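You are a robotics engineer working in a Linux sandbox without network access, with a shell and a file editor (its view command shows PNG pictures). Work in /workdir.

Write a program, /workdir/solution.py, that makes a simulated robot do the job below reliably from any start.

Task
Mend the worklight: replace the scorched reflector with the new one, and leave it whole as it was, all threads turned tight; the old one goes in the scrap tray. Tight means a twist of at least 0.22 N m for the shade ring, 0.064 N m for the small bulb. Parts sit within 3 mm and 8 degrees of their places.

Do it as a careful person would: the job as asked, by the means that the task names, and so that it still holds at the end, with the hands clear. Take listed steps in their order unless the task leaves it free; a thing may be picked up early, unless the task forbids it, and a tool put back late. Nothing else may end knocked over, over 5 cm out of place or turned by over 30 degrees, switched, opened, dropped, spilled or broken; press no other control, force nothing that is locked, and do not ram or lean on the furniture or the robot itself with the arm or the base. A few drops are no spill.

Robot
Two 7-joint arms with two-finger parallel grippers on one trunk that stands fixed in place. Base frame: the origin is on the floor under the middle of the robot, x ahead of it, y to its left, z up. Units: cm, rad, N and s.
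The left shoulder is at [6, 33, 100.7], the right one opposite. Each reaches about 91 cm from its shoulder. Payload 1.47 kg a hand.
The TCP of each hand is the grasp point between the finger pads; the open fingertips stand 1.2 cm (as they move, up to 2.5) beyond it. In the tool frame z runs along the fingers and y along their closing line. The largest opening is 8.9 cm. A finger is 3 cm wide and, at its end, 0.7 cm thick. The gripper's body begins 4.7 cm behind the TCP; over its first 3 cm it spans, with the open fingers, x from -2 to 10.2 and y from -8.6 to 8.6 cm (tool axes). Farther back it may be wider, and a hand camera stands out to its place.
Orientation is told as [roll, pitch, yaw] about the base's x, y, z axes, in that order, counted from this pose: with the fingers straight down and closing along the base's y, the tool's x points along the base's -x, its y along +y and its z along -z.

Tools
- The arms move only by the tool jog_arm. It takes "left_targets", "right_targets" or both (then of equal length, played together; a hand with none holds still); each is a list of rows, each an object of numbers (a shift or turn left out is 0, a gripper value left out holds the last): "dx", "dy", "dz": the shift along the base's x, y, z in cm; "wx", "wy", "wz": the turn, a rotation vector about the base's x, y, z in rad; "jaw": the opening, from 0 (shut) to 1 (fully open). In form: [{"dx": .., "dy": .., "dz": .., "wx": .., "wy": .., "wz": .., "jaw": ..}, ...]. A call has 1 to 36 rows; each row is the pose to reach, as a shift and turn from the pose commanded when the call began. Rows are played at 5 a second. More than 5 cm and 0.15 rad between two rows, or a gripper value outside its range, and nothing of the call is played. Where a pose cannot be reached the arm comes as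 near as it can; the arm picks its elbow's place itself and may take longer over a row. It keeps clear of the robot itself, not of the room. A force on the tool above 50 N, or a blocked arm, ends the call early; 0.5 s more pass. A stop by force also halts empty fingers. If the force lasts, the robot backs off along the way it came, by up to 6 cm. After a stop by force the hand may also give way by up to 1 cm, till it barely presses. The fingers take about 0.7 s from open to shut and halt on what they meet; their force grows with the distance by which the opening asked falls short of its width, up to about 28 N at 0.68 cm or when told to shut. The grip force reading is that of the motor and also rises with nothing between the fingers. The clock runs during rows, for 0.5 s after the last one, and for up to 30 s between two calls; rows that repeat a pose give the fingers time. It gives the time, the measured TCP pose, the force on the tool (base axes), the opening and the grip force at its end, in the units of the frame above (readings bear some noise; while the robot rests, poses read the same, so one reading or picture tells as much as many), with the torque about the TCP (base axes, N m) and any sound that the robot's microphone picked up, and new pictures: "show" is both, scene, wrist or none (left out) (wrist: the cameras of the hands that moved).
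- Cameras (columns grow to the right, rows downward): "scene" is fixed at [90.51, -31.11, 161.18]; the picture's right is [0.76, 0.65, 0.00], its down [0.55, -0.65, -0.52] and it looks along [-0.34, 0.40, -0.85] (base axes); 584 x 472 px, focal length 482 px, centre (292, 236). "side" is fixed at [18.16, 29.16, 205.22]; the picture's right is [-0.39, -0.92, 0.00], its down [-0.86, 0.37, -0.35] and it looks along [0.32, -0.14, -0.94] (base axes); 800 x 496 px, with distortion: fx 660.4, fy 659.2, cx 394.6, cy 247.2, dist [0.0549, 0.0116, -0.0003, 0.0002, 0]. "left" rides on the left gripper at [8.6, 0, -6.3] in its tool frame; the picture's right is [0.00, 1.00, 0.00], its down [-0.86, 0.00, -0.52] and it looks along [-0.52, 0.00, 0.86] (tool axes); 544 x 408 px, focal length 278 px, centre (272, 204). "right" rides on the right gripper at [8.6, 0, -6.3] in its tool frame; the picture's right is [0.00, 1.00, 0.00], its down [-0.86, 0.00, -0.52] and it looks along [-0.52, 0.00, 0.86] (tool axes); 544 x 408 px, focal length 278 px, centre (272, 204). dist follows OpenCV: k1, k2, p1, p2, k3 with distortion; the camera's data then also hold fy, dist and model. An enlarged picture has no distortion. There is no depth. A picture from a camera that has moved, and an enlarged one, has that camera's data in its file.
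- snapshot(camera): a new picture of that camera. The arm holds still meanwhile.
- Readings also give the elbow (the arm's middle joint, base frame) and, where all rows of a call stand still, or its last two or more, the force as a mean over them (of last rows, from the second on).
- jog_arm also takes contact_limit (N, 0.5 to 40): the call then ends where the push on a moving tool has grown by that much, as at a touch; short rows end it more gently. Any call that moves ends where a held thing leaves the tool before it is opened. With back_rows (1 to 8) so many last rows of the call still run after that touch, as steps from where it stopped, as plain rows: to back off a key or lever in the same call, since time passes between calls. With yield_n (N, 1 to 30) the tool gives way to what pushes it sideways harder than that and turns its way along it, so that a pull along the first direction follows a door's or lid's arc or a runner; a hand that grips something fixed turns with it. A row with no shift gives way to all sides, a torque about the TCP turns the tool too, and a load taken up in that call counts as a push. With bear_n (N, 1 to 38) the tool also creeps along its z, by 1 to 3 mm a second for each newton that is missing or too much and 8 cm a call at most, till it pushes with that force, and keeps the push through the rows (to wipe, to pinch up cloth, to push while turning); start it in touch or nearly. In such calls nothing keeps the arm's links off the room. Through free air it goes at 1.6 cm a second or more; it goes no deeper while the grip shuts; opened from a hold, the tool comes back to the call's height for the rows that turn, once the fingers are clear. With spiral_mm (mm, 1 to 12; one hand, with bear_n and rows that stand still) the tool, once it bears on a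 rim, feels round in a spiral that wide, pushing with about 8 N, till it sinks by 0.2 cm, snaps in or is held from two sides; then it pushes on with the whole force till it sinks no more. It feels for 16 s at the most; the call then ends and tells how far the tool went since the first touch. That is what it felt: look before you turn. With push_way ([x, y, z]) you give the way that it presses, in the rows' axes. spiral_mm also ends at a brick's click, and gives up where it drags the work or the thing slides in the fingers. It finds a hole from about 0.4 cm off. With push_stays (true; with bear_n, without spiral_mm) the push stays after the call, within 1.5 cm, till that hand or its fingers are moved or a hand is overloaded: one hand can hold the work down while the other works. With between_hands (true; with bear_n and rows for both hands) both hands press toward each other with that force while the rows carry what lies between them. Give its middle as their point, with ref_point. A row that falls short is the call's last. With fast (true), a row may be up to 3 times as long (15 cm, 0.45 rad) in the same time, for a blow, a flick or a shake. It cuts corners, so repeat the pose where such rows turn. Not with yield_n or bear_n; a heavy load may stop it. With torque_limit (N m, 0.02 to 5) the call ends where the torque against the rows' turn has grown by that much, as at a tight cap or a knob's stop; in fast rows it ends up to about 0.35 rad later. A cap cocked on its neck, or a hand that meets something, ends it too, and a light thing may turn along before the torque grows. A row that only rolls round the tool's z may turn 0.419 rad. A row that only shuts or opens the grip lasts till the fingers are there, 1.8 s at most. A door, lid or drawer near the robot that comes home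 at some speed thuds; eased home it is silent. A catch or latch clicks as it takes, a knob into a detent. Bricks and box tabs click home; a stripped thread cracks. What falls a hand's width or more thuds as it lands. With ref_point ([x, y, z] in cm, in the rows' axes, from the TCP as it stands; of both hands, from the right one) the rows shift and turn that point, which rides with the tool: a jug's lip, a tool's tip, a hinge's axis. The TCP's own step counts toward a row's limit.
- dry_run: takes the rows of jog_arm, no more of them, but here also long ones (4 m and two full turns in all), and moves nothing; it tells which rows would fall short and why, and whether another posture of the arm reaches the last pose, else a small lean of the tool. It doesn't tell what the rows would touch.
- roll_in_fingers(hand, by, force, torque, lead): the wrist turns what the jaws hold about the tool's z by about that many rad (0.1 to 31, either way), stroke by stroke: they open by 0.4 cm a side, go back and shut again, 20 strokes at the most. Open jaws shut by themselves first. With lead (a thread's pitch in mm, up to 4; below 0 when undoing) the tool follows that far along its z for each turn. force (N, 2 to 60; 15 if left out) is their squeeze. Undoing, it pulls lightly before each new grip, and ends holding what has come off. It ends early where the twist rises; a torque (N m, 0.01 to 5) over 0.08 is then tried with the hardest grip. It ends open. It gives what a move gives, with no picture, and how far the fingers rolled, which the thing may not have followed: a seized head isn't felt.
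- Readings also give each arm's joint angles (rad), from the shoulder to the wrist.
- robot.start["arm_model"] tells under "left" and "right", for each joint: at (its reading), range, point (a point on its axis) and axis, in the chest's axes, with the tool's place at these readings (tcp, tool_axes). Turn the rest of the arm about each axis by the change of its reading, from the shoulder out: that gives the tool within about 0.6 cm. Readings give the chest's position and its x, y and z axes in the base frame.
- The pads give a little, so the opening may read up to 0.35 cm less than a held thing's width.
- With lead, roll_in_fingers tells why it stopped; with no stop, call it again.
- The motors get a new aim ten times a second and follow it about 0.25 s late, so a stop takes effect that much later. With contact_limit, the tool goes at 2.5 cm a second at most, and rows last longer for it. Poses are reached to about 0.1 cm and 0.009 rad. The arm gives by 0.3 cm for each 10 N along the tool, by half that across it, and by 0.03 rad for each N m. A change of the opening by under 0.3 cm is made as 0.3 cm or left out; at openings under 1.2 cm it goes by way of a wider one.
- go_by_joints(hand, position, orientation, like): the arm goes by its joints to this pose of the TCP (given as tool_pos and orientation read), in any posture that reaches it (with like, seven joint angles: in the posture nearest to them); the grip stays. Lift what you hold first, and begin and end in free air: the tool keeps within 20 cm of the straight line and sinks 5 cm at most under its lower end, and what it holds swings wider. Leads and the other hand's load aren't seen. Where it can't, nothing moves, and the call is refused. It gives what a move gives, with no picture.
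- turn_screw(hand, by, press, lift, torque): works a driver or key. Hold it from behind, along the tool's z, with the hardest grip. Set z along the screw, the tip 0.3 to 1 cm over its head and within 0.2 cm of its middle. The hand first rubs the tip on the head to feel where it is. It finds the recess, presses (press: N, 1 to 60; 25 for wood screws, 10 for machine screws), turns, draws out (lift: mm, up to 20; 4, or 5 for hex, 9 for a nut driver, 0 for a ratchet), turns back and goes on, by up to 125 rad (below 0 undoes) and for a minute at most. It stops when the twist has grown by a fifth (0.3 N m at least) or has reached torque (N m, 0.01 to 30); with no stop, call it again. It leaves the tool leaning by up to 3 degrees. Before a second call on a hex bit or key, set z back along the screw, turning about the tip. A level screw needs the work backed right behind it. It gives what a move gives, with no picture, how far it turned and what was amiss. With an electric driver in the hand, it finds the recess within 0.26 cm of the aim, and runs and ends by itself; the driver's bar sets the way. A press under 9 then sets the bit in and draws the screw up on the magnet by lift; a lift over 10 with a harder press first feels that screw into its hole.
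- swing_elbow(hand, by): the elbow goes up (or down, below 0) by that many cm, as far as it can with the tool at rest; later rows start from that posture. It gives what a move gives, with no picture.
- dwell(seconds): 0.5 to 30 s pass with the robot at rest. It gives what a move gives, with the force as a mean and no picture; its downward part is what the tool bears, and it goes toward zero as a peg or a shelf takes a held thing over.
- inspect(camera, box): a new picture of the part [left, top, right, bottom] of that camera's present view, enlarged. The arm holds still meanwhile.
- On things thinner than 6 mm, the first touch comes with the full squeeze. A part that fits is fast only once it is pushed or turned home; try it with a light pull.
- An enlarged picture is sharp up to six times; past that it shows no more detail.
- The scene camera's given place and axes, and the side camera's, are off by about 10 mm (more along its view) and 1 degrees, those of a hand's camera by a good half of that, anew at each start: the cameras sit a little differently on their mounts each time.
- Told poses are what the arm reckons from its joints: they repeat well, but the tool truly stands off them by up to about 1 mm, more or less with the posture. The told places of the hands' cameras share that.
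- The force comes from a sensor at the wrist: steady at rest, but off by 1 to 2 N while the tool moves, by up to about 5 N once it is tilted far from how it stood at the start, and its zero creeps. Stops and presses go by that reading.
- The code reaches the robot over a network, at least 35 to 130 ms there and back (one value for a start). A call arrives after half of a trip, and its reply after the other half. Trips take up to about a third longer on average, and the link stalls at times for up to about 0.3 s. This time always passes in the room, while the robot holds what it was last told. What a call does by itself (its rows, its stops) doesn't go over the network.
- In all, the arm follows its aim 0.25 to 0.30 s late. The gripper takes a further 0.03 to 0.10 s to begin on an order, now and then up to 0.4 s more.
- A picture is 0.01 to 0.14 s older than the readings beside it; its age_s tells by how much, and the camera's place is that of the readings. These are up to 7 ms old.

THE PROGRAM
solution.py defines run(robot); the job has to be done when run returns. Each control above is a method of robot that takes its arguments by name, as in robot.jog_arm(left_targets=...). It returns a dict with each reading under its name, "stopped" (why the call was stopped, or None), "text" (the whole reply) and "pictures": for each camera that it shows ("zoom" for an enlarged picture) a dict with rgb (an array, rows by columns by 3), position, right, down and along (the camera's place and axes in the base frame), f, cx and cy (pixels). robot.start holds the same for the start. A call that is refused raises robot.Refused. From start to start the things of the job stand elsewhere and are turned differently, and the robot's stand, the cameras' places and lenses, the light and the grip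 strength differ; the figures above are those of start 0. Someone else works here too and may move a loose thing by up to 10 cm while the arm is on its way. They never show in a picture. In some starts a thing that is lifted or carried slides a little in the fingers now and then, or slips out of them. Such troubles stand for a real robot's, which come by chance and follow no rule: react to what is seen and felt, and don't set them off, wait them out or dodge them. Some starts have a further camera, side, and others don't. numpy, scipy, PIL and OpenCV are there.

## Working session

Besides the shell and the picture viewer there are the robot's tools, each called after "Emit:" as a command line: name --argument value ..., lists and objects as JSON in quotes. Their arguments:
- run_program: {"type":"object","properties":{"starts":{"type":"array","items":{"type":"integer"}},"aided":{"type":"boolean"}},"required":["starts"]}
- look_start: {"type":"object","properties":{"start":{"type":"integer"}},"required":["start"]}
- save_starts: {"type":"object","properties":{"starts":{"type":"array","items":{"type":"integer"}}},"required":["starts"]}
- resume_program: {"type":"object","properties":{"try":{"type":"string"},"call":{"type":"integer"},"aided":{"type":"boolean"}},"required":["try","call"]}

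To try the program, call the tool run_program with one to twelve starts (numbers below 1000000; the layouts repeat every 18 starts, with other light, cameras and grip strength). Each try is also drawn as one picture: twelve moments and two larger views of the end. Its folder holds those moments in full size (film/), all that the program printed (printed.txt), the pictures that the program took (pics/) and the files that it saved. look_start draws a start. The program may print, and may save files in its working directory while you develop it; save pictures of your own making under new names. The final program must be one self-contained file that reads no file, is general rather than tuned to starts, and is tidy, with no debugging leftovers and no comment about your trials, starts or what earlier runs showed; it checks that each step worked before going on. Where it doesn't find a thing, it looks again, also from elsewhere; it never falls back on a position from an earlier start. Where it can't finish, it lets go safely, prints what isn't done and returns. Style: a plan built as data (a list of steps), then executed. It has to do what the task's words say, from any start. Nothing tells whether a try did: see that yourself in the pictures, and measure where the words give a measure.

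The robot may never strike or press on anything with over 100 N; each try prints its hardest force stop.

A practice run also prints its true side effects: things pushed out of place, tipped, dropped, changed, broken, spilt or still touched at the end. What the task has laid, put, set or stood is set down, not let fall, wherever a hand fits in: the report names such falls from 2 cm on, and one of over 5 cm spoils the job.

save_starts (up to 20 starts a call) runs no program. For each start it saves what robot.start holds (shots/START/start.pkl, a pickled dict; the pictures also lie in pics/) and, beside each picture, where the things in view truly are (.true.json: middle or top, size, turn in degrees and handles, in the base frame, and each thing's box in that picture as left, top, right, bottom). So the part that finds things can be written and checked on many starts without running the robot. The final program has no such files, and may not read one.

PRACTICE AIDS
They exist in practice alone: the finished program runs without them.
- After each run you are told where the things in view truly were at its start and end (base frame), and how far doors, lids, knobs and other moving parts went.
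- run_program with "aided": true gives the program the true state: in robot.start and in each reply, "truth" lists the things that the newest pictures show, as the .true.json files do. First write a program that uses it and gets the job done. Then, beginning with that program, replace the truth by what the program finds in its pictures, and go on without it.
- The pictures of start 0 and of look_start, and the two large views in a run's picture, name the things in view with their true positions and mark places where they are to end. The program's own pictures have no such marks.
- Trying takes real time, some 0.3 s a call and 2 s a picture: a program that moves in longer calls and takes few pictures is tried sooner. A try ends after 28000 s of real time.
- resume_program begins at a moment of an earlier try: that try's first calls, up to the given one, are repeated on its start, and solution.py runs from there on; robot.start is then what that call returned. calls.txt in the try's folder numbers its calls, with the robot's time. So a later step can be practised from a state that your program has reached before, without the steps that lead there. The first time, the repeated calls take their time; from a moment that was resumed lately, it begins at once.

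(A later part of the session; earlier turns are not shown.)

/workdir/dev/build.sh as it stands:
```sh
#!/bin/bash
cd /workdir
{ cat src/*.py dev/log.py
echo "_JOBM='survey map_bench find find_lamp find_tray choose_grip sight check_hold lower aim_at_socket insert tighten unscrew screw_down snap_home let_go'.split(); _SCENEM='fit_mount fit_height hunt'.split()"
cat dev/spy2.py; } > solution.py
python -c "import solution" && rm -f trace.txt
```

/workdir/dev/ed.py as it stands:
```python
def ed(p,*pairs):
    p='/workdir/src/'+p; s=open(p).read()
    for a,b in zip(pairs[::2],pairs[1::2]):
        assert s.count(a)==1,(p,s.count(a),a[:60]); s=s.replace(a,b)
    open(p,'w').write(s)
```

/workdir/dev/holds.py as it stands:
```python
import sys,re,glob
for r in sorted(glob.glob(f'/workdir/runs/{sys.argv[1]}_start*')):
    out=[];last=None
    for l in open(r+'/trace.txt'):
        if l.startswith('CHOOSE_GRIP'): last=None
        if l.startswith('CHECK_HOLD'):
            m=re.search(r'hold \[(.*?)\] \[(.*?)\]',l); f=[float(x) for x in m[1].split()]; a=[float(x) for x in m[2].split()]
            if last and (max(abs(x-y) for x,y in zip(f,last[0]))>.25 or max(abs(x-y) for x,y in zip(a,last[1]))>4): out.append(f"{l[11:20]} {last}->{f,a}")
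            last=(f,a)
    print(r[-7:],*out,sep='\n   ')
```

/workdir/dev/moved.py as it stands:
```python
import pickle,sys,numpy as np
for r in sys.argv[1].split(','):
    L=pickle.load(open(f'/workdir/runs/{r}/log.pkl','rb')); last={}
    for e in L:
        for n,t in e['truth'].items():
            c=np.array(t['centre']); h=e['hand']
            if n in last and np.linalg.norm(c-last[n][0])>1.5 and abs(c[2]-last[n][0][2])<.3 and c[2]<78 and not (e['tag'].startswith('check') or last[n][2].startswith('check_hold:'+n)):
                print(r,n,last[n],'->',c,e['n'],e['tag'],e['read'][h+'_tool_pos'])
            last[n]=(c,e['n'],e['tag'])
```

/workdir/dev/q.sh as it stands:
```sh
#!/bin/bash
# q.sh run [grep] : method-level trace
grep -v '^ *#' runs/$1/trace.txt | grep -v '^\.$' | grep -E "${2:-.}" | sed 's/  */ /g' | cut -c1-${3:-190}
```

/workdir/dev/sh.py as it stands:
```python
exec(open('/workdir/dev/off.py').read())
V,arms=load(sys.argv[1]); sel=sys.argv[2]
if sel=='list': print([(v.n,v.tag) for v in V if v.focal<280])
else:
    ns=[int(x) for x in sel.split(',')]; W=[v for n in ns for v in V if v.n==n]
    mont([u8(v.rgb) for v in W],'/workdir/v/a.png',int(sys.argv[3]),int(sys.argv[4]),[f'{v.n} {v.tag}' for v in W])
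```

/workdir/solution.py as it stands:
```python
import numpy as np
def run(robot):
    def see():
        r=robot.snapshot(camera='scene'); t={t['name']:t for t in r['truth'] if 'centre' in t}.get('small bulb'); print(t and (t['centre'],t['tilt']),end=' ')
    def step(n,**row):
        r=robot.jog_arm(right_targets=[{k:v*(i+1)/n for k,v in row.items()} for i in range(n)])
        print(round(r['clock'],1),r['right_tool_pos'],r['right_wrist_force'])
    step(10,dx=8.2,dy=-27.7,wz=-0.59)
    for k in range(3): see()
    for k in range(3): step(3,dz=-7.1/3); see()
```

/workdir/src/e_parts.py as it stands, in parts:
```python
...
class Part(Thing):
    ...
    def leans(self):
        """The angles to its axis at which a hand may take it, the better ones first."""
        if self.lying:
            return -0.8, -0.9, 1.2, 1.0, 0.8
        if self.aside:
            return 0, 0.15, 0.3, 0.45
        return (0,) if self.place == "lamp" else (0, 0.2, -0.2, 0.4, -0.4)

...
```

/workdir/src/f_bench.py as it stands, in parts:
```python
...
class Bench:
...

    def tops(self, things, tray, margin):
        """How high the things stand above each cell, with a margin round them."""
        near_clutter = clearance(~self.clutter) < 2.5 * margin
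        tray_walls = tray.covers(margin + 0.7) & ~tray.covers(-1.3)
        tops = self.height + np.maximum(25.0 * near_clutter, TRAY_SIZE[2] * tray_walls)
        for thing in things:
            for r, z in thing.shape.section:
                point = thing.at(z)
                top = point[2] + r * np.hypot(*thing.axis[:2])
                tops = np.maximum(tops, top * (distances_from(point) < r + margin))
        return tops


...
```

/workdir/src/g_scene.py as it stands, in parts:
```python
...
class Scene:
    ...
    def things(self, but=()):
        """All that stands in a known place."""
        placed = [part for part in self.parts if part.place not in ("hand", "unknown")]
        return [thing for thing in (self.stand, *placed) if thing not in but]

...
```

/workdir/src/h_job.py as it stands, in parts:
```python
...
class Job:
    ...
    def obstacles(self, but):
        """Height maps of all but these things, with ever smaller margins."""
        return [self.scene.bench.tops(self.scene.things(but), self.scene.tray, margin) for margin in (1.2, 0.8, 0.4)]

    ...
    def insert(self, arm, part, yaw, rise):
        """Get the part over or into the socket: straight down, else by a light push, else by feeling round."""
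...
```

```bash
cd /workdir && python - <<'EOF'
import sys; sys.path.insert(0,'dev')
from ed import ed
ed('f_bench.py','''    def tops(self, things, tray, margin):
        """How high the things stand above each cell, with a margin round them."""''','''    def tops(self, things, tray, margin, clutter_height=25.0):
        """How high the things stand above each cell, with a margin round them."""''',
'np.maximum(25.0 * near_clutter,','np.maximum(clutter_height * near_clutter,')
ed('h_job.py','''        """Height maps of all but these things, with ever smaller margins."""
        return [self.scene.bench.tops(self.scene.things(but), self.scene.tray, margin) for margin in (1.2, 0.8, 0.4)]''',
'''        """Height maps of all but these things, with ever smaller margins and ever lower guesses for the clutter."""
        scene = self.scene
        for margin, clutter_height in ((1.2, 25), (0.8, 25), (0.4, 25), (0.4, 8), (0.4, 3), (0.4, 0)):
            yield scene.bench.tops(scene.things(but), scene.tray, margin, clutter_height)''')
ed('e_parts.py','return -0.8, -0.9, 1.2, 1.0, 0.8','return -0.8, 1.0, 1.2, 0.8')
EOF
time python dev/t19.py 035_start76 bulb 63,-14.6;  time python dev/t19.py 035_start76 guard 55,-18
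```

```text
lamp [49.5 -5.9 72. ] new [50.6 18.2 72. ] tray [ 54. -35.  72.]
0 right yaw 3.14 holdaxis [ 0.841  0.    -0.54 ] pick [ 64.904 -14.6    75.155] z [-0.389 -0.    -0.921] camz 77.6 | put [58.336  6.638 77.691] z [ 0.607 -0.583 -0.54 ] camz 88.3 1
30 right yaw 3.14 holdaxis [ 0.841  0.    -0.54 ] pick [ 64.649 -13.648  75.155] z [-0.337 -0.195 -0.921] camz 77.6 | put [58.336  6.638 77.691] z [ 0.607 -0.583 -0.54 ] camz 88.3 1
60 right yaw 3.14 holdaxis [ 0.841  0.    -0.54 ] pick [ 63.952 -12.951  75.155] z [-0.195 -0.337 -0.921] camz 77.6 | put [58.336  6.638 77.691] z [ 0.607 -0.583 -0.54 ] camz 88.3 1
90 right yaw 3.14 holdaxis [ 0.841  0.    -0.54 ] pick [ 63.    -12.696  75.155] z [ 0.    -0.389 -0.921] camz 77.6 | put [58.336  6.638 77.691] z [ 0.607 -0.583 -0.54 ] camz 88.3 1
120 no hand gets at the small bulb 0
150 no hand gets at the small bulb 0
180 no hand gets at the small bulb 0
-150 right yaw 0.0 holdaxis [-0.717  0.    -0.697] pick [ 61.185 -15.648  75.05 ] z [ 0.489  0.282 -0.825] camz 85.1 | put [ 55.053 -18.783  77.863] z [-0.049  0.716 -0.697] camz 76.1 1
-120 right yaw 0.0 holdaxis [-0.717  0.    -0.697] pick [ 61.952 -16.415  75.05 ] z [ 0.282  0.489 -0.825] camz 85.1 | put [ 55.053 -18.783  77.863] z [-0.049  0.716 -0.697] camz 76.1 1
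-90 right yaw 0.0 holdaxis [-0.717  0.    -0.697] pick [ 63.    -16.696  75.05 ] z [ 0.     0.565 -0.825] camz 85.1 | put [ 55.053 -18.783  77.863] z [-0.049  0.716 -0.697] camz 76.1 1
-60 right yaw 0.0 holdaxis [-0.717  0.    -0.697] pick [ 64.048 -16.415  75.05 ] z [-0.282  0.489 -0.825] camz 85.1 | put [ 55.053 -18.783  77.863] z [-0.049  0.716 -0.697] camz 76.1 1
-30 right yaw 3.14 holdaxis [ 0.841  0.    -0.54 ] pick [ 64.649 -15.552  75.155] z [-0.337  0.195 -0.921] camz 77.6 | put [58.336  6.638 77.691] z [ 0.607 -0.583 -0.54 ] camz 88.3 1
lamp [49.5 -5.9 72. ] new [50.6 18.2 72. ] tray [ 54. -35.  72.]
0 right yaw 3.14 holdaxis [ 0.932  0.    -0.362] pick [ 56.058 -18.     75.605] z [-0.362 -0.    -0.932] camz 78.4 | put [ 54.751 -18.887  76.658] z [ 0.252  0.897 -0.362] camz 87.0 1
30 no hand gets at the wire guard 0
60 no hand gets at the wire guard 0
90 no hand gets at the wire guard 0
120 no hand gets at the wire guard 0
150 no hand gets at the wire guard 0
180 no hand gets at the wire guard 0
-150 no hand gets at the wire guard 0
-120 right yaw 3.14 holdaxis [ 0.932  0.    -0.362] pick [ 54.471 -18.916  75.605] z [ 0.181  0.313 -0.932] camz 78.4 | put [ 54.751 -18.887  76.658] z [ 0.252  0.897 -0.362] camz 87.0 1
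-90 right yaw 0.0 holdaxis [-0.717  0.    -0.697] pick [ 55.    -19.388  75.393] z [ 0.     0.696 -0.718] camz 85.9 | put [ 54.906 -18.703  76.989] z [ 0.095  0.711 -0.697] camz 75.2 1
-60 right yaw 3.14 holdaxis [ 0.932  0.    -0.362] pick [ 55.529 -18.916  75.605] z [-0.181  0.313 -0.932] camz 78.4 | put [ 54.751 -18.887  76.658] z [ 0.252  0.897 -0.362] camz 87.0 1
-30 right yaw 3.14 holdaxis [ 0.932  0.    -0.362] pick [ 55.916 -18.529  75.605] z [-0.313  0.181 -0.932] camz 78.4 | put [ 54.751 -18.887  76.658] z [ 0.252  0.897 -0.362] camz 87.0 1
real	0m11.266s
user	0m11.328s
sys	0m0.088s

real	0m10.149s
user	0m10.209s
sys	0m0.096s
```

```bash
cd /workdir && dev/build.sh && echo ok
```

```text
ok
```

Emit:
run_program --starts '[76,121,123,113,86,110,115,116,118,119,120,122]' --aided true

```text
start 76: the program ran to its end; ended at 779 s after 316 calls; force stops 0; side effects: none; picture: runs/038_start76/film.png
truly, at the start (base frame, cm): worklight middle [49.5, -5.9, 77.3], turned -139.0 degrees; new reflector middle [50.6, 18.2, 73.5], turned -138.0 degrees; shade ring middle [49.5, -5.9, 81.5], turned -139.0 degrees; small bulb middle [49.5, -5.9, 84.3], turned -139.0 degrees; wire guard middle [49.5, -5.9, 85.4], turned -139.0 degrees; scorched reflector middle [49.5, -5.9, 81.9], turned -139.0 degrees; scrap tray top [53.9, -35.1, 72.4], turned -93.0 degrees; orange tester screwdriver middle [68.0, 20.1, 72.6], turned -12.0 degrees; white plug middle [72.2, 17.9, 74.0], turned 161.0 degrees; white plug middle [72.8, 14.1, 73.3], turned -151.0 degrees; white plug middle [74.7, 10.0, 73.7], turned 85.0 degrees; steel colander middle [77.5, 15.6, 76.3], turned -117.0 degrees; white plug middle [76.5, 20.7, 73.4], turned 137.0 degrees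; three-way socket block middle [68.7, 32.3, 73.0], turned -171.0 degrees; white plug middle [78.7, 17.2, 74.3], turned -72.0 degrees; white plug middle [78.5, 9.2, 73.7], turned -82.0 degrees
truly, at the end (base frame, cm): worklight middle [49.6, -5.9, 77.3], turned -140.0 degrees; new reflector middle [49.6, -5.8, 81.9], turned -159.0 degrees; shade ring middle [49.6, -5.9, 81.5], turned 35.0 degrees; small bulb middle [49.6, -5.9, 84.3], turned 30.0 degrees; wire guard middle [49.6, -5.9, 85.4], turned -151.0 degrees; scorched reflector middle [54.0, -34.8, 73.9], turned -152.0 degrees; scrap tray top [53.9, -35.1, 72.4], turned -93.0 degrees; pliers handle middle [59.7, 59.4, 81.0], turned to 0.0 degrees (shut 0.0, open 36.0); steel pliers middle [60.2, 58.2, 80.9], turned -90.0 degrees; insulating tape roll middle [66.4, 62.1, 81.4], turned -70.0 degrees; glass cup middle [71.6, 58.9, 83.9], turned -90.0 degrees; black screwdriver middle [61.6, 67.0, 81.4], turned 95.0 degrees; left box flap middle [79.7, 49.9, 79.0], turned to 204.0 degrees (shut 0.0, open 204.0); plug cover middle [68.3, 42.0, 73.1], turned 48.0 degrees; white plug middle [73.7, 42.0, 76.1], turned 172.0 degrees; lead plug middle [68.3, 42.0, 72.4], turned 48.0 degrees
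truly, parts that move: outlet switch turns from -12 (shut) to 12 (open) degrees: -12 at the start, -12 to -12 on the way, -12 at the end; lamp switch turns from -12 (shut) to 12 (open) degrees: -12 at the start, -12 to -12 on the way, -12 at the end; pliers handle turns from 0 (shut) to 36 (open) degrees: 0 at the start, 0 to 0 on the way, 0 at the end; left box flap turns from 0 (shut) to 204 (open) degrees: 204 at the start, 204 to 204 on the way, 204 at the end
Done: the worklight is whole again, and the scorched reflector is in the tray.

start 121: the program ran to its end; ended at 797 s after 303 calls; force stops 0; side effects: none; picture: runs/038_start121/film.png
truly, at the start (base frame, cm): worklight middle [67.2, -12.6, 77.3], turned -67.0 degrees; new reflector middle [61.1, 19.2, 73.5], turned 91.0 degrees; shade ring middle [67.2, -12.6, 81.5], turned -67.0 degrees; small bulb middle [67.2, -12.6, 84.3], turned -67.0 degrees; wire guard middle [67.2, -12.6, 85.4], turned -67.0 degrees; scorched reflector middle [67.2, -12.6, 81.9], turned -67.0 degrees; scrap tray top [63.1, -36.3, 72.4], turned -89.0 degrees; scrap tray middle [63.1, -36.3, 73.7], turned -89.0 degrees
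truly, at the end (base frame, cm): worklight middle [67.0, -12.6, 77.3], turned -68.0 degrees; new reflector middle [67.0, -12.5, 81.9], turned 28.0 degrees; shade ring middle [67.0, -12.6, 81.5], turned -92.0 degrees; small bulb middle [67.0, -12.6, 84.3], turned -65.0 degrees; wire guard middle [67.0, -12.6, 85.4], turned -63.0 degrees; scorched reflector middle [63.1, -36.3, 73.9], turned -90.0 degrees; scrap tray top [63.1, -36.3, 72.4], turned -89.0 degrees; extension cord middle [58.2, 48.2, 67.3]; scrap tray middle [63.1, -36.3, 73.7], turned -89.0 degrees; plug cover middle [78.3, 42.0, 73.1], turned 48.0 degrees; lead plug middle [78.3, 42.0, 72.4], turned 48.0 degrees; white plug middle [83.7, 42.0, 76.1], turned 172.0 degrees; black lamp plug middle [83.5, -45.9, 72.7], turned -150.0 degrees; white plug middle [83.9, 37.6, 74.6], turned 1.0 degrees; three-way socket block middle [78.7, 32.3, 73.0], turned -171.0 degrees; white plug middle [86.3, 39.1, 75.0], turned -5.0 degrees
truly, parts that move: pliers handle turns from 0 (shut) to 36 (open) degrees: 0 at the start, 0 to 0 on the way, 0 at the end; outlet switch turns from -12 (shut) to 12 (open) degrees: -12 at the start, -12 to -12 on the way, -12 at the end; lamp switch turns from -12 (shut) to 12 (open) degrees: -12 at the start, -12 to -12 on the way, -12 at the end; top bench drawer slides from 0 (shut) to 414 (open) mm: 0 at the start, 0 to 0 on the way, 0 at the end; middle bench drawer slides from 0 (shut) to 414 (open) mm: 0 at the start, 0 to 0 on the way, 0 at the end
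Done: the worklight is whole again, and the scorched reflector is in the tray.

start 123: the program ran to its end; ended at 826 s after 330 calls; force stops 0; side effects: none; picture: runs/038_start123/film.png
truly, at the start (base frame, cm): worklight middle [64.1, -14.4, 77.3], turned -105.0 degrees; new reflector middle [55.3, 22.5, 73.5], turned 150.0 degrees; shade ring middle [64.1, -14.4, 81.5], turned -105.0 degrees; small bulb middle [64.1, -14.4, 84.3], turned -105.0 degrees; wire guard middle [64.1, -14.4, 85.4], turned -105.0 degrees; scorched reflector middle [64.1, -14.4, 81.9], turned -105.0 degrees; scrap tray top [61.0, -36.8, 72.4], turned -80.0 degrees; scrap tray middle [61.0, -36.8, 73.7], turned -80.0 degrees; worklight leaflet middle [85.0, -15.0, 85.3], turned -90.0 degrees; black lamp plug middle [78.5, -45.9, 72.7], turned -150.0 degrees; outlet switch middle [86.9, -40.2, 75.9], turned to -12.0 degrees (shut -12.0, open 12.0)
truly, at the end (base frame, cm): worklight middle [64.1, -14.4, 77.3], turned -106.0 degrees; new reflector middle [64.1, -14.2, 81.9], turned 134.0 degrees; shade ring middle [64.1, -14.4, 81.5], turned -123.0 degrees; small bulb middle [64.1, -14.4, 84.3], turned -148.0 degrees; wire guard middle [64.1, -14.4, 85.4], turned -154.0 degrees; scorched reflector middle [61.0, -36.9, 73.9], turned -139.0 degrees; scrap tray top [61.0, -36.8, 72.4], turned -80.0 degrees; pliers handle middle [64.7, 59.4, 81.0], turned to 0.0 degrees (shut 0.0, open 36.0); steel pliers middle [65.2, 58.2, 80.9], turned -90.0 degrees; scrap tray middle [61.0, -36.8, 73.7], turned -80.0 degrees; stripped cord end middle [71.9, 43.3, 72.7], turned 48.0 degrees; extension cord middle [53.2, 48.2, 67.3]; plug cover middle [73.3,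 42.0, 73.1], turned 48.0 degrees; lead plug middle [73.3, 42.0, 72.4], turned 48.0 degrees; white plug middle [78.7, 42.0, 76.1], turned 172.0 degrees; brass pin middle [74.3, 39.9, 72.6], turned 48.0 degrees
truly, parts that move: outlet switch turns from -12 (shut) to 12 (open) degrees: -12 at the start, -12 to -12 on the way, -12 at the end; lamp switch turns from -12 (shut) to 12 (open) degrees: -12 at the start, -12 to -12 on the way, -12 at the end; pliers handle turns from 0 (shut) to 36 (open) degrees: 0 at the start, 0 to 0 on the way, 0 at the end; top bench drawer slides from 0 (shut) to 414 (open) mm: 0 at the start, 0 to 0 on the way, 0 at the end; right box flap turns from 0 (shut) to 212 (open) degrees: 212 at the start, 212 to 212 on the way, 212 at the end
Trouble: the new reflector is no longer where it was.
Done: the worklight is whole again, and the scorched reflector is in the tray.

start 113: the program ran to its end; ended at 843 s after 327 calls; force stops 0; side effects: none; picture: runs/038_start113/film.png
truly, at the start (base frame, cm): worklight middle [72.0, 12.4, 77.3], turned -86.0 degrees; new reflector middle [69.6, 35.9, 73.5], turned 103.0 degrees; shade ring middle [72.0, 12.4, 81.5], turned -86.0 degrees; small bulb middle [72.0, 12.4, 84.3], turned -86.0 degrees; wire guard middle [72.0, 12.4, 85.4], turned -86.0 degrees; scorched reflector middle [72.0, 12.4, 81.9], turned -86.0 degrees; scrap tray top [73.0, -31.3, 72.4], turned -91.0 degrees
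truly, at the end (base frame, cm): worklight middle [71.9, 12.3, 77.3], turned -87.0 degrees; new reflector middle [71.9, 12.4, 81.9], turned 80.0 degrees; shade ring middle [71.9, 12.3, 81.5], turned -28.0 degrees; small bulb middle [71.9, 12.3, 84.3], turned -108.0 degrees; wire guard middle [71.9, 12.3, 85.4], turned -87.0 degrees; scorched reflector middle [72.5, -30.9, 73.9], turned -115.0 degrees; scrap tray top [73.0, -31.3, 72.4], turned -91.0 degrees; pliers handle middle [79.7, 64.4, 81.0], turned to 0.0 degrees (shut 0.0, open 36.0); steel pliers middle [80.2, 63.2, 80.9], turned -90.0 degrees; extension cord middle [68.2, 53.2, 67.3]; black screwdriver middle [81.6, 72.0, 81.4], turned 95.0 degrees; insulating tape roll middle [86.4, 67.1, 81.4], turned -70.0 degrees; scrap tray middle [73.0, -31.3, 73.7], turned -91.0 degrees; glass cup middle [91.6, 63.9, 83.9], turned -90.0 degrees; plug cover middle [88.3, 47.0, 73.1], turned 48.0 degrees; lead plug middle [88.3, 47.0, 72.4], turned 48.0 degrees
truly, parts that move: pliers handle turns from 0 (shut) to 36 (open) degrees: 0 at the start, 0 to 0 on the way, 0 at the end; right box flap turns from 0 (shut) to 212 (open) degrees: 212 at the start, 212 to 212 on the way, 212 at the end; outlet switch turns from -12 (shut) to 12 (open) degrees: -12 at the start, -12 to -12 on the way, -12 at the end
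Done: the worklight is whole again, and the scorched reflector is in the tray.

start 86: the program ran to its end; ended at 850 s after 339 calls; force stops 0; side effects: none; picture: runs/038_start86/film.png
truly, at the start (base frame, cm): worklight middle [54.1, 15.4, 77.3], turned -100.0 degrees; new reflector middle [59.2, 37.3, 73.5], turned 2.0 degrees; shade ring middle [54.1, 15.4, 81.5], turned -100.0 degrees; small bulb middle [54.1, 15.4, 84.3], turned -100.0 degrees; wire guard middle [54.1, 15.4, 85.4], turned -100.0 degrees; scorched reflector middle [54.1, 15.4, 81.9], turned -100.0 degrees; scrap tray top [62.8, -24.7, 72.4], turned -85.0 degrees
truly, at the end (base frame, cm): worklight middle [54.1, 15.4, 77.3], turned -102.0 degrees; new reflector middle [54.1, 15.5, 81.9], turned -37.0 degrees; shade ring middle [54.1, 15.4, 81.5], turned -135.0 degrees; small bulb middle [54.1, 15.4, 84.3], turned -130.0 degrees; wire guard middle [54.1, 15.4, 85.4], turned -80.0 degrees; scorched reflector middle [62.4, -24.9, 73.9], turned -137.0 degrees; scrap tray top [62.8, -24.7, 72.4], turned -85.0 degrees; insulating tape roll middle [71.4, 72.1, 81.4], turned -70.0 degrees; glass cup middle [76.6, 68.9, 83.9], turned -90.0 degrees; black screwdriver middle [66.6, 77.0, 81.4], turned 95.0 degrees; plug cover middle [73.3, 52.0, 73.1], turned 48.0 degrees; lead plug middle [73.3, 52.0, 72.4], turned 48.0 degrees; white plug middle [78.7, 52.0, 76.1], turned 172.0 degrees; extension cord middle [53.2, 58.2, 67.3]; three-way socket block middle [73.7, 42.3, 73.0], turned -171.0 degrees; left box flap middle [84.7, 59.8, 79.0], turned to 204.0 degrees (shut 0.0, open 204.0)
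truly, parts that move: lamp switch turns from -12 (shut) to 12 (open) degrees: -12 at the start, -12 to -12 on the way, -12 at the end; pliers handle turns from 0 (shut) to 36 (open) degrees: 0 at the start, 0 to 0 on the way, 0 at the end; outlet switch turns from -12 (shut) to 12 (open) degrees: -12 at the start, -12 to -12 on the way, -12 at the end; left box flap turns from 0 (shut) to 204 (open) degrees: 204 at the start, 204 to 204 on the way, 204 at the end
Trouble: the wire guard is not in the hand as it should be.
Done: the worklight is whole again, and the scorched reflector is in the tray.

start 110: the program ran to its end; ended at 783 s after 321 calls; force stops 0; side effects: none; picture: runs/038_start110/film.png
truly, at the start (base frame, cm): worklight middle [61.9, 7.0, 77.3], turned -89.0 degrees; new reflector middle [61.5, 31.0, 73.5], turned 82.0 degrees; shade ring middle [61.9, 7.0, 81.5], turned -89.0 degrees; small bulb middle [61.9, 7.0, 84.3], turned -89.0 degrees; wire guard middle [61.9, 7.0, 85.4], turned -89.0 degrees; scorched reflector middle [61.9, 7.0, 81.9], turned -89.0 degrees; scrap tray top [64.8, -18.1, 72.4], turned -81.0 degrees; scrap tray middle [64.8, -18.1, 73.7], turned -81.0 degrees
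truly, at the end (base frame, cm): worklight middle [61.9, 7.0, 77.3], turned -91.0 degrees; new reflector middle [62.0, 7.1, 81.9], turned 45.0 degrees; shade ring middle [61.9, 7.0, 81.5], turned -166.0 degrees; small bulb middle [61.9, 7.0, 84.3], turned -111.0 degrees; wire guard middle [61.9, 7.0, 85.4], turned -93.0 degrees; scorched reflector middle [64.5, -17.8, 73.9], turned -25.0 degrees; scrap tray top [64.8, -18.1, 72.4], turned -81.0 degrees; pliers handle middle [69.7, 69.4, 81.0], turned to 0.0 degrees (shut 0.0, open 36.0); steel pliers middle [70.2, 68.2, 80.9], turned -90.0 degrees; insulating tape roll middle [76.4, 72.1, 81.4], turned -70.0 degrees; extension cord middle [58.2, 58.2, 67.3]; glass cup middle [81.6, 68.9, 83.9], turned -90.0 degrees; black screwdriver middle [71.6, 77.0, 81.4], turned 95.0 degrees; plug cover middle [78.3, 52.0, 73.1], turned 48.0 degrees; lead plug middle [78.3, 52.0, 72.4], turned 48.0 degrees; white plug middle [83.7, 52.0, 76.1], turned 172.0 degrees
truly, parts that move: pliers handle turns from 0 (shut) to 36 (open) degrees: 0 at the start, 0 to 0 on the way, 0 at the end; right box flap turns from 0 (shut) to 212 (open) degrees: 212 at the start, 212 to 212 on the way, 212 at the end; outlet switch turns from -12 (shut) to 12 (open) degrees: -12 at the start, -12 to -12 on the way, -12 at the end
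Done: the worklight is whole again, and the scorched reflector is in the tray.

start 115: the program ran to its end; ended at 776 s after 314 calls; force stops 0; side effects: none; picture: runs/038_start115/film.png
truly, at the start (base frame, cm): worklight middle [64.6, 5.7, 77.3], turned -104.0 degrees; new reflector middle [65.4, 25.8, 73.5], turned 90.0 degrees; shade ring middle [64.6, 5.7, 81.5], turned -104.0 degrees; small bulb middle [64.6, 5.7, 84.3], turned -104.0 degrees; wire guard middle [64.6, 5.7, 85.4], turned -104.0 degrees; scorched reflector middle [64.6, 5.7, 81.9], turned -104.0 degrees; scrap tray top [72.4, -20.8, 72.4], turned -102.0 degrees
truly, at the end (base frame, cm): worklight middle [64.6, 5.8, 77.3], turned -105.0 degrees; new reflector middle [64.7, 5.8, 81.9], turned 70.0 degrees; shade ring middle [64.6, 5.8, 81.5], turned -121.0 degrees; small bulb middle [64.6, 5.8, 84.3], turned -123.0 degrees; wire guard middle [64.6, 5.8, 85.4], turned -103.0 degrees; scorched reflector middle [72.2, -20.4, 73.9], turned -128.0 degrees; scrap tray top [72.4, -20.8, 72.4], turned -102.0 degrees; pliers handle middle [74.7, 69.4, 81.0], turned to 0.0 degrees (shut 0.0, open 36.0); steel pliers middle [75.2, 68.2, 80.9], turned -90.0 degrees; extension cord middle [63.2, 58.2, 67.3]; stripped cord end middle [82.0, 53.3, 72.7], turned 48.0 degrees; plug cover middle [83.3, 52.0, 73.1], turned 48.0 degrees; lead plug middle [83.3, 52.0, 72.4], turned 48.0 degrees; brass pin middle [84.3, 49.8, 72.6], turned 48.0 degrees; brass pin middle [85.6, 51.3, 72.6], turned 48.0 degrees; white plug middle [88.7, 52.0, 76.1], turned 172.0 degrees
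truly, parts that move: pliers handle turns from 0 (shut) to 36 (open) degrees: 0 at the start, 0 to 0 on the way, 0 at the end; outlet switch turns from -12 (shut) to 12 (open) degrees: -12 at the start, -12 to -12 on the way, -12 at the end
Done: the worklight is whole again, and the scorched reflector is in the tray.

start 116: the program ran to its end; ended at 747 s after 306 calls; force stops 0; side effects: none; picture: runs/038_start116/film.png
truly, at the start (base frame, cm): worklight middle [57.2, 4.5, 77.3], turned -87.0 degrees; new reflector middle [55.2, 26.5, 73.5], turned -88.0 degrees; shade ring middle [57.2, 4.5, 81.5], turned -87.0 degrees; small bulb middle [57.2, 4.5, 84.3], turned -87.0 degrees; wire guard middle [57.2, 4.5, 85.4], turned -87.0 degrees; scorched reflector middle [57.2, 4.5, 81.9], turned -87.0 degrees; scrap tray top [59.9, -27.1, 72.4], turned -109.0 degrees
truly, at the end (base frame, cm): worklight middle [57.2, 4.5, 77.3], turned -88.0 degrees; new reflector middle [57.2, 4.6, 81.9], turned -110.0 degrees; shade ring middle [57.2, 4.5, 81.5], turned 94.0 degrees; small bulb middle [57.2, 4.5, 84.3], turned 90.0 degrees; wire guard middle [57.2, 4.5, 85.4], turned -87.0 degrees; scorched reflector middle [59.5, -26.9, 73.9], turned -108.0 degrees; scrap tray top [59.9, -27.1, 72.4], turned -109.0 degrees; extension cord middle [53.2, 53.2, 67.3]; three-way socket block middle [73.7, 37.3, 73.0], turned -171.0 degrees; black lamp plug middle [78.5, -40.9, 72.7], turned -150.0 degrees; white plug middle [81.3, 37.0, 76.6], turned 109.0 degrees; white plug middle [82.6, 39.5, 75.6], turned 24.0 degrees; scrap tray middle [59.9, -27.1, 73.7], turned -109.0 degrees; lamp cord middle [83.3, -62.6, 72.3]; cardboard box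 middle [84.9, 44.1, 75.9], turned -90.0 degrees; white plug middle [84.9, 40.6, 74.8], turned 105.0 degrees
truly, parts that move: lamp switch turns from -12 (shut) to 12 (open) degrees: -12 at the start, -12 to -12 on the way, -12 at the end; outlet switch turns from -12 (shut) to 12 (open) degrees: -12 at the start, -12 to -12 on the way, -12 at the end; pliers handle turns from 0 (shut) to 36 (open) degrees: 0 at the start, 0 to 0 on the way, 0 at the end; left box flap turns from 0 (shut) to 204 (open) degrees: 204 at the start, 204 to 204 on the way, 204 at the end
Done: the worklight is whole again, and the scorched reflector is in the tray.

start 118: the program ran to its end; ended at 799 s after 335 calls; force stops 0; side effects: none; picture: runs/038_start118/film.png
truly, at the start (base frame, cm): worklight middle [64.0, -6.4, 77.3], turned -63.0 degrees; new reflector middle [69.8, 14.7, 73.5], turned -1.0 degrees; shade ring middle [64.0, -6.4, 81.5], turned -63.0 degrees; small bulb middle [64.0, -6.4, 84.3], turned -63.0 degrees; wire guard middle [64.0, -6.4, 85.4], turned -63.0 degrees; scorched reflector middle [64.0, -6.4, 81.9], turned -63.0 degrees; scrap tray top [68.0, -34.1, 72.4], turned -86.0 degrees; scrap tray middle [68.0, -34.1, 73.7], turned -86.0 degrees
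truly, at the end (base frame, cm): worklight middle [64.0, -6.4, 77.3], turned -63.0 degrees; new reflector middle [64.0, -6.3, 81.9], turned -42.0 degrees; shade ring middle [64.0, -6.4, 81.5], turned 107.0 degrees; small bulb middle [64.0, -6.4, 84.3], turned 117.0 degrees; wire guard middle [64.0, -6.4, 85.4], turned -63.0 degrees; scorched reflector middle [68.1, -33.7, 73.9], turned -67.0 degrees; scrap tray top [68.0, -34.1, 72.4], turned -86.0 degrees; pliers handle middle [74.7, 54.4, 81.0], turned to 0.0 degrees (shut 0.0, open 36.0); steel pliers middle [75.2, 53.2, 80.9], turned -90.0 degrees; black screwdriver middle [76.6, 62.0, 81.4], turned 95.0 degrees; insulating tape roll middle [81.4, 57.1, 81.4], turned -70.0 degrees; glass cup middle [86.6, 53.9, 83.9], turned -90.0 degrees; extension cord middle [63.2, 43.2, 67.3]; scrap tray middle [68.0, -34.1, 73.7], turned -86.0 degrees; plug cover middle [83.3, 37.0, 73.1], turned 48.0 degrees; black lamp plug middle [88.5, -50.9, 72.7], turned -150.0 degrees
truly, parts that move: pliers handle turns from 0 (shut) to 36 (open) degrees: 0 at the start, 0 to 0 on the way, 0 at the end; outlet switch turns from -12 (shut) to 12 (open) degrees: -12 at the start, -12 to -12 on the way, -12 at the end; lamp switch turns from -12 (shut) to 12 (open) degrees: -12 at the start, -12 to -12 on the way, -12 at the end; top bench drawer slides from 0 (shut) to 414 (open) mm: 0 at the start, 0 to 0 on the way, 0 at the end; right box flap turns from 0 (shut) to 212 (open) degrees: 212 at the start, 212 to 212 on the way, 212 at the end
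Done: the worklight is whole again, and the scorched reflector is in the tray.

start 119: the program ran to its end; ended at 765 s after 313 calls; force stops 0; side effects: none; picture: runs/038_start119/film.png
truly, at the start (base frame, cm): worklight middle [55.0, 1.6, 77.3], turned -55.0 degrees; new reflector middle [55.7, 23.3, 73.5], turned -97.0 degrees; shade ring middle [55.0, 1.6, 81.5], turned -55.0 degrees; small bulb middle [55.0, 1.6, 84.3], turned -55.0 degrees; wire guard middle [55.0, 1.6, 85.4], turned -55.0 degrees; scorched reflector middle [55.0, 1.6, 81.9], turned -55.0 degrees; scrap tray top [58.0, -25.0, 72.4], turned -85.0 degrees; three-way socket block middle [73.7, 32.3, 73.0], turned -171.0 degrees; plug cover middle [73.3, 42.0, 73.1], turned 48.0 degrees; white plug middle [81.3, 32.0, 76.6], turned 109.0 degrees; white plug middle [79.1, 34.7, 75.6], turned -161.0 degrees; white plug middle [78.7, 42.0, 76.1], turned 172.0 degrees; steel pliers middle [65.2, 58.2, 80.9], turned -90.0 degrees; lead plug middle [73.3, 42.0, 72.4], turned 48.0 degrees; pliers handle middle [64.7, 59.4, 81.0], turned to 0.0 degrees (shut 0.0, open 36.0); right box flap middle [84.7, 28.5, 78.7], turned to 212.0 degrees (shut 0.0, open 212.0)
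truly, at the end (base frame, cm): worklight middle [55.0, 1.6, 77.3], turned -56.0 degrees; new reflector middle [55.1, 1.6, 81.9], turned -120.0 degrees; shade ring middle [55.0, 1.6, 81.5], turned 122.0 degrees; small bulb middle [55.0, 1.6, 84.3], turned -71.0 degrees; wire guard middle [55.0, 1.6, 85.4], turned -46.0 degrees; scorched reflector middle [58.1, -24.8, 73.9], turned 10.0 degrees; scrap tray top [58.0, -25.0, 72.4], turned -85.0 degrees; extension cord middle [53.2, 48.2, 67.3]; plug cover middle [73.3, 42.0, 73.1], turned 48.0 degrees; lead plug middle [73.3, 42.0, 72.4], turned 48.0 degrees; white plug middle [78.7, 42.0, 76.1], turned 172.0 degrees; black lamp plug middle [78.5, -45.9, 72.7], turned -150.0 degrees; white plug middle [83.3, 44.1, 76.0], turned 100.0 degrees; white plug middle [81.3, 39.1, 75.0], turned -5.0 degrees; three-way socket block middle [73.7, 32.3, 73.0], turned -171.0 degrees; scrap tray middle [58.0, -25.0, 73.7], turned -85.0 degrees
truly, parts that move: pliers handle turns from 0 (shut) to 36 (open) degrees: 0 at the start, 0 to 0 on the way, 0 at the end; right box flap turns from 0 (shut) to 212 (open) degrees: 212 at the start, 212 to 212 on the way, 212 at the end; lamp switch turns from -12 (shut) to 12 (open) degrees: -12 at the start, -12 to -12 on the way, -12 at the end; left box flap turns from 0 (shut) to 204 (open) degrees: 204 at the start, 204 to 204 on the way, 204 at the end
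Done: the worklight is whole again, and the scorched reflector is in the tray.

start 120: the program ran to its end; ended at 809 s after 311 calls; force stops 0; side effects: none; picture: runs/038_start120/film.png
truly, at the start (base frame, cm): worklight middle [50.5, -0.1, 77.3], turned -59.0 degrees; new reflector middle [50.5, 23.5, 73.5], turned 76.0 degrees; shade ring middle [50.5, -0.1, 81.5], turned -59.0 degrees; small bulb middle [50.5, -0.1, 84.3], turned -59.0 degrees; wire guard middle [50.5, -0.1, 85.4], turned -59.0 degrees; scorched reflector middle [50.5, -0.1, 81.9], turned -59.0 degrees; scrap tray top [58.3, -32.0, 72.4], turned -92.0 degrees; orange tester screwdriver middle [68.0, 20.1, 72.6], turned -12.0 degrees; white plug middle [72.2, 17.9, 74.0], turned 161.0 degrees; three-way socket block middle [68.7, 32.3, 73.0], turned -171.0 degrees; white plug middle [72.8, 14.1, 73.3], turned -151.0 degrees; white plug middle [74.7, 10.0, 73.7], turned 85.0 degrees; steel colander middle [77.5, 15.6, 76.3], turned -117.0 degrees; white plug middle [76.3, 32.0, 76.6], turned 109.0 degrees; white plug middle [76.5, 20.7, 73.4], turned 137.0 degrees; white plug middle [74.1, 34.7, 75.6], turned -161.0 degrees
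truly, at the end (base frame, cm): worklight middle [50.5, 0.0, 77.3], turned -60.0 degrees; new reflector middle [50.6, -0.1, 81.9], turned 47.0 degrees; shade ring middle [50.5, 0.0, 81.5], turned 128.0 degrees; small bulb middle [50.5, 0.0, 84.3], turned -77.0 degrees; wire guard middle [50.5, 0.0, 85.4], turned -66.0 degrees; scorched reflector middle [58.1, -31.9, 73.9], turned -83.0 degrees; scrap tray top [58.3, -32.0, 72.4], turned -92.0 degrees; pliers handle middle [59.7, 59.4, 81.0], turned to 0.0 degrees (shut 0.0, open 36.0); steel pliers middle [60.2, 58.2, 80.9], turned -90.0 degrees; insulating tape roll middle [66.4, 62.1, 81.4], turned -70.0 degrees; glass cup middle [71.6, 58.9, 83.9], turned -90.0 degrees; black screwdriver middle [61.6, 67.0, 81.4], turned 95.0 degrees; left box flap middle [79.7, 49.9, 79.0], turned to 204.0 degrees (shut 0.0, open 204.0); plug cover middle [68.3, 42.0, 73.1], turned 48.0 degrees; white plug middle [73.7, 42.0, 76.1], turned 172.0 degrees; white plug middle [75.9, 44.8, 74.6], turned 135.0 degrees
truly, parts that move: outlet switch turns from -12 (shut) to 12 (open) degrees: -12 at the start, -12 to -12 on the way, -12 at the end; top bench drawer slides from 0 (shut) to 414 (open) mm: 0 at the start, 0 to 0 on the way, 0 at the end; pliers handle turns from 0 (shut) to 36 (open) degrees: 0 at the start, 0 to 0 on the way, 0 at the end; left box flap turns from 0 (shut) to 204 (open) degrees: 204 at the start, 204 to 204 on the way, 204 at the end; lamp switch turns from -12 (shut) to 12 (open) degrees: -12 at the start, -12 to -12 on the way, -12 at the end
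Done: the worklight is whole again, and the scorched reflector is in the tray.

start 122: the program ran to its end; ended at 485 s after 200 calls; force stops 0; side effects: none; picture: runs/038_start122/film.png
truly, at the start (base frame, cm): worklight middle [54.1, 15.4, 77.3], turned -100.0 degrees; new reflector middle [59.2, 37.3, 73.5], turned 2.0 degrees; shade ring middle [54.1, 15.4, 81.5], turned -100.0 degrees; small bulb middle [54.1, 15.4, 84.3], turned -100.0 degrees; wire guard middle [54.1, 15.4, 85.4], turned -100.0 degrees; scorched reflector middle [54.1, 15.4, 81.9], turned -100.0 degrees; scrap tray top [62.8, -24.7, 72.4], turned -85.0 degrees; scrap tray middle [62.8, -24.7, 73.7], turned -85.0 degrees; worklight leaflet middle [85.0, -5.0, 85.3], turned -90.0 degrees
truly, at the end (base frame, cm): worklight middle [54.1, 15.4, 77.3], turned -100.0 degrees; new reflector middle [54.2, 15.3, 81.9], turned -38.0 degrees; shade ring middle [57.4, 5.3, 72.9], turned 66.0 degrees; small bulb middle [56.0, -7.1, 75.7], turned -118.0 degrees; wire guard middle [63.0, 0.1, 75.6], turned -109.0 degrees; scorched reflector middle [63.0, -24.3, 73.9], turned -124.0 degrees; scrap tray top [62.8, -24.7, 72.4], turned -85.0 degrees; steel pliers middle [65.2, 68.2, 80.9], turned -90.0 degrees; pliers handle middle [64.7, 69.4, 81.0], turned to 0.0 degrees (shut 0.0, open 36.0); insulating tape roll middle [71.4, 72.1, 81.4], turned -70.0 degrees; glass cup middle [76.6, 68.9, 83.9], turned -90.0 degrees; black screwdriver middle [66.6, 77.0, 81.4], turned 95.0 degrees; plug cover middle [73.3, 52.0, 73.1], turned 48.0 degrees; lead plug middle [73.3, 52.0, 72.4], turned 48.0 degrees; white plug middle [78.7, 52.0, 76.1], turned 172.0 degrees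; extension cord middle [53.2, 58.2, 67.3]
truly, parts that move: outlet switch turns from -12 (shut) to 12 (open) degrees: -12 at the start, -12 to -12 on the way, -12 at the end; pliers handle turns from 0 (shut) to 36 (open) degrees: 0 at the start, 0 to 0 on the way, 0 at the end
Trouble: the shade ring is no longer where it was.
Trouble: no hand gets at the shade ring.
Trouble: no hand gets at the shade ring.
Trouble: no hand gets at the shade ring.
Trouble: no hand gets at the shade ring.
Trouble: no hand gets at the shade ring.
Trouble: no hand gets at the shade ring.
Not done: screw the shade ring tight; screw the bulb tight; snap on the guard; take the hands clear.
```

```bash
cd /workdir && dev/q.sh 038_start122 . 170 | tail -32; echo; dev/q.sh 038_start86 'Trouble|TRUTH|CHECK_HOLD wire|CHOOSE' 200; python dev/holds.py 038; python dev/moved.py $(ls runs | grep 038 | tr '\n' ',' | sed 's/,$//') | grep -v plug; python dev/sh.py 038_start122 list | tail -5
```

```text
LOWER scorched @[ 63.03 -24.48 72.55] hand err[ 0.02 -0.17 0.15] tilt 0/1 0.11 
SIGHT scorched @[ 63.05 -24.47 72.44] tray err[ 0.05 -0.17 0.04] tilt 0/0 
LET_GO scorched @[ 63.05 -24.47 72.44] tray err[ 0.05 -0.17 0.04] tilt 0/0 
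FIND_TRAY [ 63. -24.5 72.04] 3 true ([62.8, -24.7, 73.7], -85.0) 
CHOOSE_GRIP new refle@[59.61 37.58 72.04] table err[0.41 0.28 0.04] tilt 0/0 ??? left [0. 6.65 3.9 ] [ 0. 0. -1.] 
SIGHT new refle@[59.2 37.19 72.04] table err[ 0. -0.11 0.04] tilt 0/0 
SIGHT new refle@[59.18 37.12 72.04] table err[-0.02 -0.18 0.04] tilt 0/0 
CHECK_HOLD new refle@[58.99 36.98 75.05] hand err[-0.02 -0.12 0.05] tilt 0/0 hold [-0.15 6.73 3.96] [-0.37 -0.15] 
AIM_AT_SOCKET worklight@[54.2 15.42 72.04] err[0.1 0.02 0.04] tilt 0/0 
CHECK_HOLD new refle@[54.26 15.49 83.95] hand err[-0.05 -0.11 0.15] tilt 0/0 hold [-0.14 6.65 3.95] [-0.47 0.43] 
LOWER new refle@[54.24 15.36 82.45] hand err[-0.06 -0.03 0.05] tilt 0/1 2.01 
INSERT new refle@[54.17 15.2 80.35] hand err[-0.03 -0.1 -0.15] tilt 0/1 
SIGHT new refle@[53.99 15.28 80.35] lamp err[-0.21 -0.02 -0.05] tilt 0/0 
LET_GO new refle@[53.99 15.28 80.35] lamp err[-0.21 -0.02 -0.05] tilt 0/0 
CHOOSE_GRIP shade rin@[55.06 1.02 72.04] table err[ 0.06 -0.08 0.09] tilt 0/0 left [0. 0. 2.3] [ 0. 0. -1.] 
Trouble: the shade ring is no longer where it was.
TRUTH worklight [54.1, 15.4, 77.3] t0 y-100.0 | scorched [63.0, -24.3, 73.9] t0 y-124.0 | new refle [54.2, 15.3, 81.9] t0 y-38.0 | shade rin [57.4, 5.3, 72.9] t0 y66.0 | 
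HUNT shade rin@[57.57 5.26 72.04] table err[ 0.17 -0.04 0.09] tilt 0/0 1.0 
FIND shade rin@[57.57 5.26 72.04] table err[ 0.17 -0.04 0.09] tilt 0/0 
Trouble: no hand gets at the shade ring.
TRUTH worklight [54.1, 15.4, 77.3] t0 y-100.0 | scorched [63.0, -24.3, 73.9] t0 y-124.0 | new refle [54.2, 15.3, 81.9] t0 y-38.0 | shade rin [57.4, 5.3, 72.9] t0 y66.0 | 
Trouble: no hand gets at the shade ring.
TRUTH worklight [54.1, 15.4, 77.3] t0 y-100.0 | scorched [63.0, -24.3, 73.9] t0 y-124.0 | new refle [54.2, 15.3, 81.9] t0 y-38.0 | shade rin [57.4, 5.3, 72.9] t0 y66.0 | 
Trouble: no hand gets at the shade ring.
TRUTH worklight [54.1, 15.4, 77.3] t0 y-100.0 | scorched [63.0, -24.3, 73.9] t0 y-124.0 | new refle [54.2, 15.3, 81.9] t0 y-38.0 | shade rin [57.4, 5.3, 72.9] t0 y66.0 | 
Trouble: no hand gets at the shade ring.
TRUTH worklight [54.1, 15.4, 77.3] t0 y-100.0 | scorched [63.0, -24.3, 73.9] t0 y-124.0 | new refle [54.2, 15.3, 81.9] t0 y-38.0 | shade rin [57.4, 5.3, 72.9] t0 y66.0 | 
Trouble: no hand gets at the shade ring.
TRUTH worklight [54.1, 15.4, 77.3] t0 y-100.0 | scorched [63.0, -24.3, 73.9] t0 y-124.0 | new refle [54.2, 15.3, 81.9] t0 y-38.0 | shade rin [57.4, 5.3, 72.9] t0 y66.0 | 
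Trouble: no hand gets at the shade ring.
TRUTH worklight [54.1, 15.4, 77.3] t0 y-100.0 | scorched [63.0, -24.3, 73.9] t0 y-124.0 | new refle [54.2, 15.3, 81.9] t0 y-38.0 | shade rin [57.4, 5.3, 72.9] t0 y66.0 | 
Not done: screw the shade ring tight; screw the bulb tight; snap on the guard; take the hands clear.

CHOOSE_GRIP wire guar@[54.04 15.3 81.77] lamp err[-0.06 -0.1 -0.01] tilt 0/0 left [0. 0. 4.6] [ 0. 0. -1.] 
CHECK_HOLD wire guar@[53.98 15.31 89.42] hand err[-0.11 -0.11 0.14] tilt 0/0 hold [ 0.02 -0.01 4.65] [0.28 0.18] 
CHECK_HOLD wire guar@[56.99 -4.04 75.14] hand err[-0.1 -0.03 0.16] tilt 0/0 hold [-0.01 -0.01 4.63] [ 0.48 -0.08] 
CHOOSE_GRIP small bul@[53.97 15.32 80.62] lamp err[-0.13 -0.08 -0.01] tilt 0/0 left [0. 0. 5.4] [ 0. 0. -1.] 
CHOOSE_GRIP shade rin@[54.11 15.28 80.62] lamp err[ 0.01 -0.12 0.07] tilt 0/0 left [0. 0. 2.3] [ 0. 0. -1.] 
CHOOSE_GRIP scorched @[54.12 15.26 80.42] lamp err[ 0.02 -0.04 0.02] tilt 0/0 right [0. 6.65 3.9 ] [ 0. 0. -1.] 
CHOOSE_GRIP new refle@[59.13 37.3 72.02] table err[-0.07 0. 0.02] tilt 0/0 left [0. 6.65 3.9 ] [ 0. 0. -1.] 
CHOOSE_GRIP shade rin@[58.06 52. 72.02] table err[-0.04 0. 0.07] tilt 0/0 left [0. 0. 2.3] [ 0. 0. -1.] 
CHOOSE_GRIP small bul@[65.03 1.97 72.02] table err[-0.07 -0.03 -0.01] tilt 0/0 left [0. 0. 5.4] [ 0. 0. -1.] 
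CHOOSE_GRIP wire guar@[57.08 -4.11 72.02] table err[-0.12 -0.11 0.04] tilt 0/0 left [0. 0. 4.6] [ 0. 0. -1.] 
Trouble: the wire guard is not in the hand as it should be.
TRUTH worklight [54.1, 15.4, 77.3] t0 y-102.0 | scorched [62.4, -24.9, 73.9] t0 y-137.0 | new refle [54.1, 15.6, 81.9] t0 y-37.0 | shade rin [54.1, 15.4, 81.5] t0 y-135.0 | small bul [54.1, 15.4, 84.3
CHOOSE_GRIP wire guar@[57.09 -4.27 72.02] table err[-0.11 -0.17 0.04] tilt 0/0 left [0. 0. 4.6] [ 0. 0. -1.] 
CHECK_HOLD wire guar@[57.13 -4.14 75.04] hand err[-0.17 -0.04 0.07] tilt 0/0 hold [ 0.11 -0.04 4.62] [0.04 0.67] 
CHECK_HOLD wire guar@[54.09 15.33 89.3 ] hand err[-0.11 -0.07 0.12] tilt 0/0 hold [ 0.08 -0.04 4.64] [-0.27 0.98] 
tart110
tart113
   scorched  ([-0.92, 6.3, 4.88], [26.07, 13.98])->([0.66, 6.7, 4.78], [-20.22, 1.93])
   new refle ([0.02, 6.62, 3.86], [0.46, -0.0])->([0.01, 6.44, 4.88], [0.64, 1.88])
tart115
tart116
   small bul ([-0.04, -0.05, 5.4], [1.11, 0.62])->([-0.13, 0.35, 5.25], [0.81, -6.21])
tart118
   small bul ([0.04, -0.12, 5.5], [0.72, -0.3])->([-0.05, 0.15, 5.48], [0.96, -0.85])
tart119
   new refle ([-0.16, 6.67, 4.01], [0.21, 1.74])->([-0.18, 6.46, 4.68], [-0.07, 5.39])
tart120
tart121
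   new refle ([-0.03, 6.07, 4.94], [0.29, 16.23])->([-0.05, 6.63, 4.29], [-1.81, 1.4])
tart122
tart123
   wire guar ([0.08, -0.04, 4.48], [-0.69, -0.33])->([0.05, 0.16, 5.58], [0.05, -3.08])
start76
start86
038_start115 brass pin (array([85.6, 51.3, 72.6]), 125, 'sight:shade ring') -> [84.3 49.8 72.6] 162 sight:new reflector [66.39, 32.44, 80.37]
038_start115 brass pin (array([84.3, 49.8, 72.6]), 171, 'check_hold:new reflector') -> [85.6 51.3 72.6] 191 sight:shade ring [65.07, 52.2, 78.27]
038_start116 brass pin (array([74.3, 44.8, 72.6]), 89, 'sight:small bulb') -> [75.6 46.3 72.6] 229 sight:small bulb [60.13, 41.91, 83.84]
038_start122 shade ring (array([55. ,  1.1, 72.9]), 183, 'sight:new reflector') -> [57.4  5.3 72.9] 186 sight:shade ring [54.99, 0.98, 78.26]
038_start123 new reflector (array([55.3, 22.5, 73.5]), 162, 'find_tray:') -> [56.  20.9 73.5] 166 sight:new reflector [48.85, 23.52, 80.41]
038_start123 new reflector (array([56. , 20.9, 73.5]), 166, 'sight:new reflector') -> [58.1 15.9 73.5] 174 find:new reflector [54.86, 21.58, 95.99]
[(5, 'survey:'), (7, 'survey:'), (9, 'survey:'), (13, 'survey:'), (15, 'survey:'), (17, 'survey:'), (21, ''), (23, ''), (25, ''), (31, ''), (33, ''), (35, ''), (40, 'sight:wire guard'), (44, 'sight:wire guard'), (52, 'check_hold:wire guard'), (56, 'check_hold:wire guard'), (66, 'sight:wire guard'), (69, 'sight:small bulb'), (72, 'sight:small bulb'), (77, 'check_hold:small bulb'), (82, 'check_hold:small bulb'), (93, 'sight:small bulb'), (96, 'sight:shade ring'), (100, 'sight:shade ring'), (104, 'unscrew:shade ring'), (110, 'check_hold:shade ring'), (115, 'check_hold:shade ring'), (124, 'sight:shade ring'), (128, 'find_tray:'), (130, 'sight:scorched reflector'), (133, 'sight:scorched reflector'), (137, 'check_hold:scorched reflector'),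 (141, 'check_hold:scorched reflector'), (149, 'sight:scorched reflector'), (152, 'find_tray:'), (157, 'sight:new reflector'), (160, 'sight:new reflector'), (163, ''), (165, 'check_hold:new reflector'), (169, 'aim_at_socket:new reflector'), (172, 'check_hold:new reflector'), (183, 'sight:new reflector'), (186, 'sight:shade ring'), (192, 'find:shade ring')]
```

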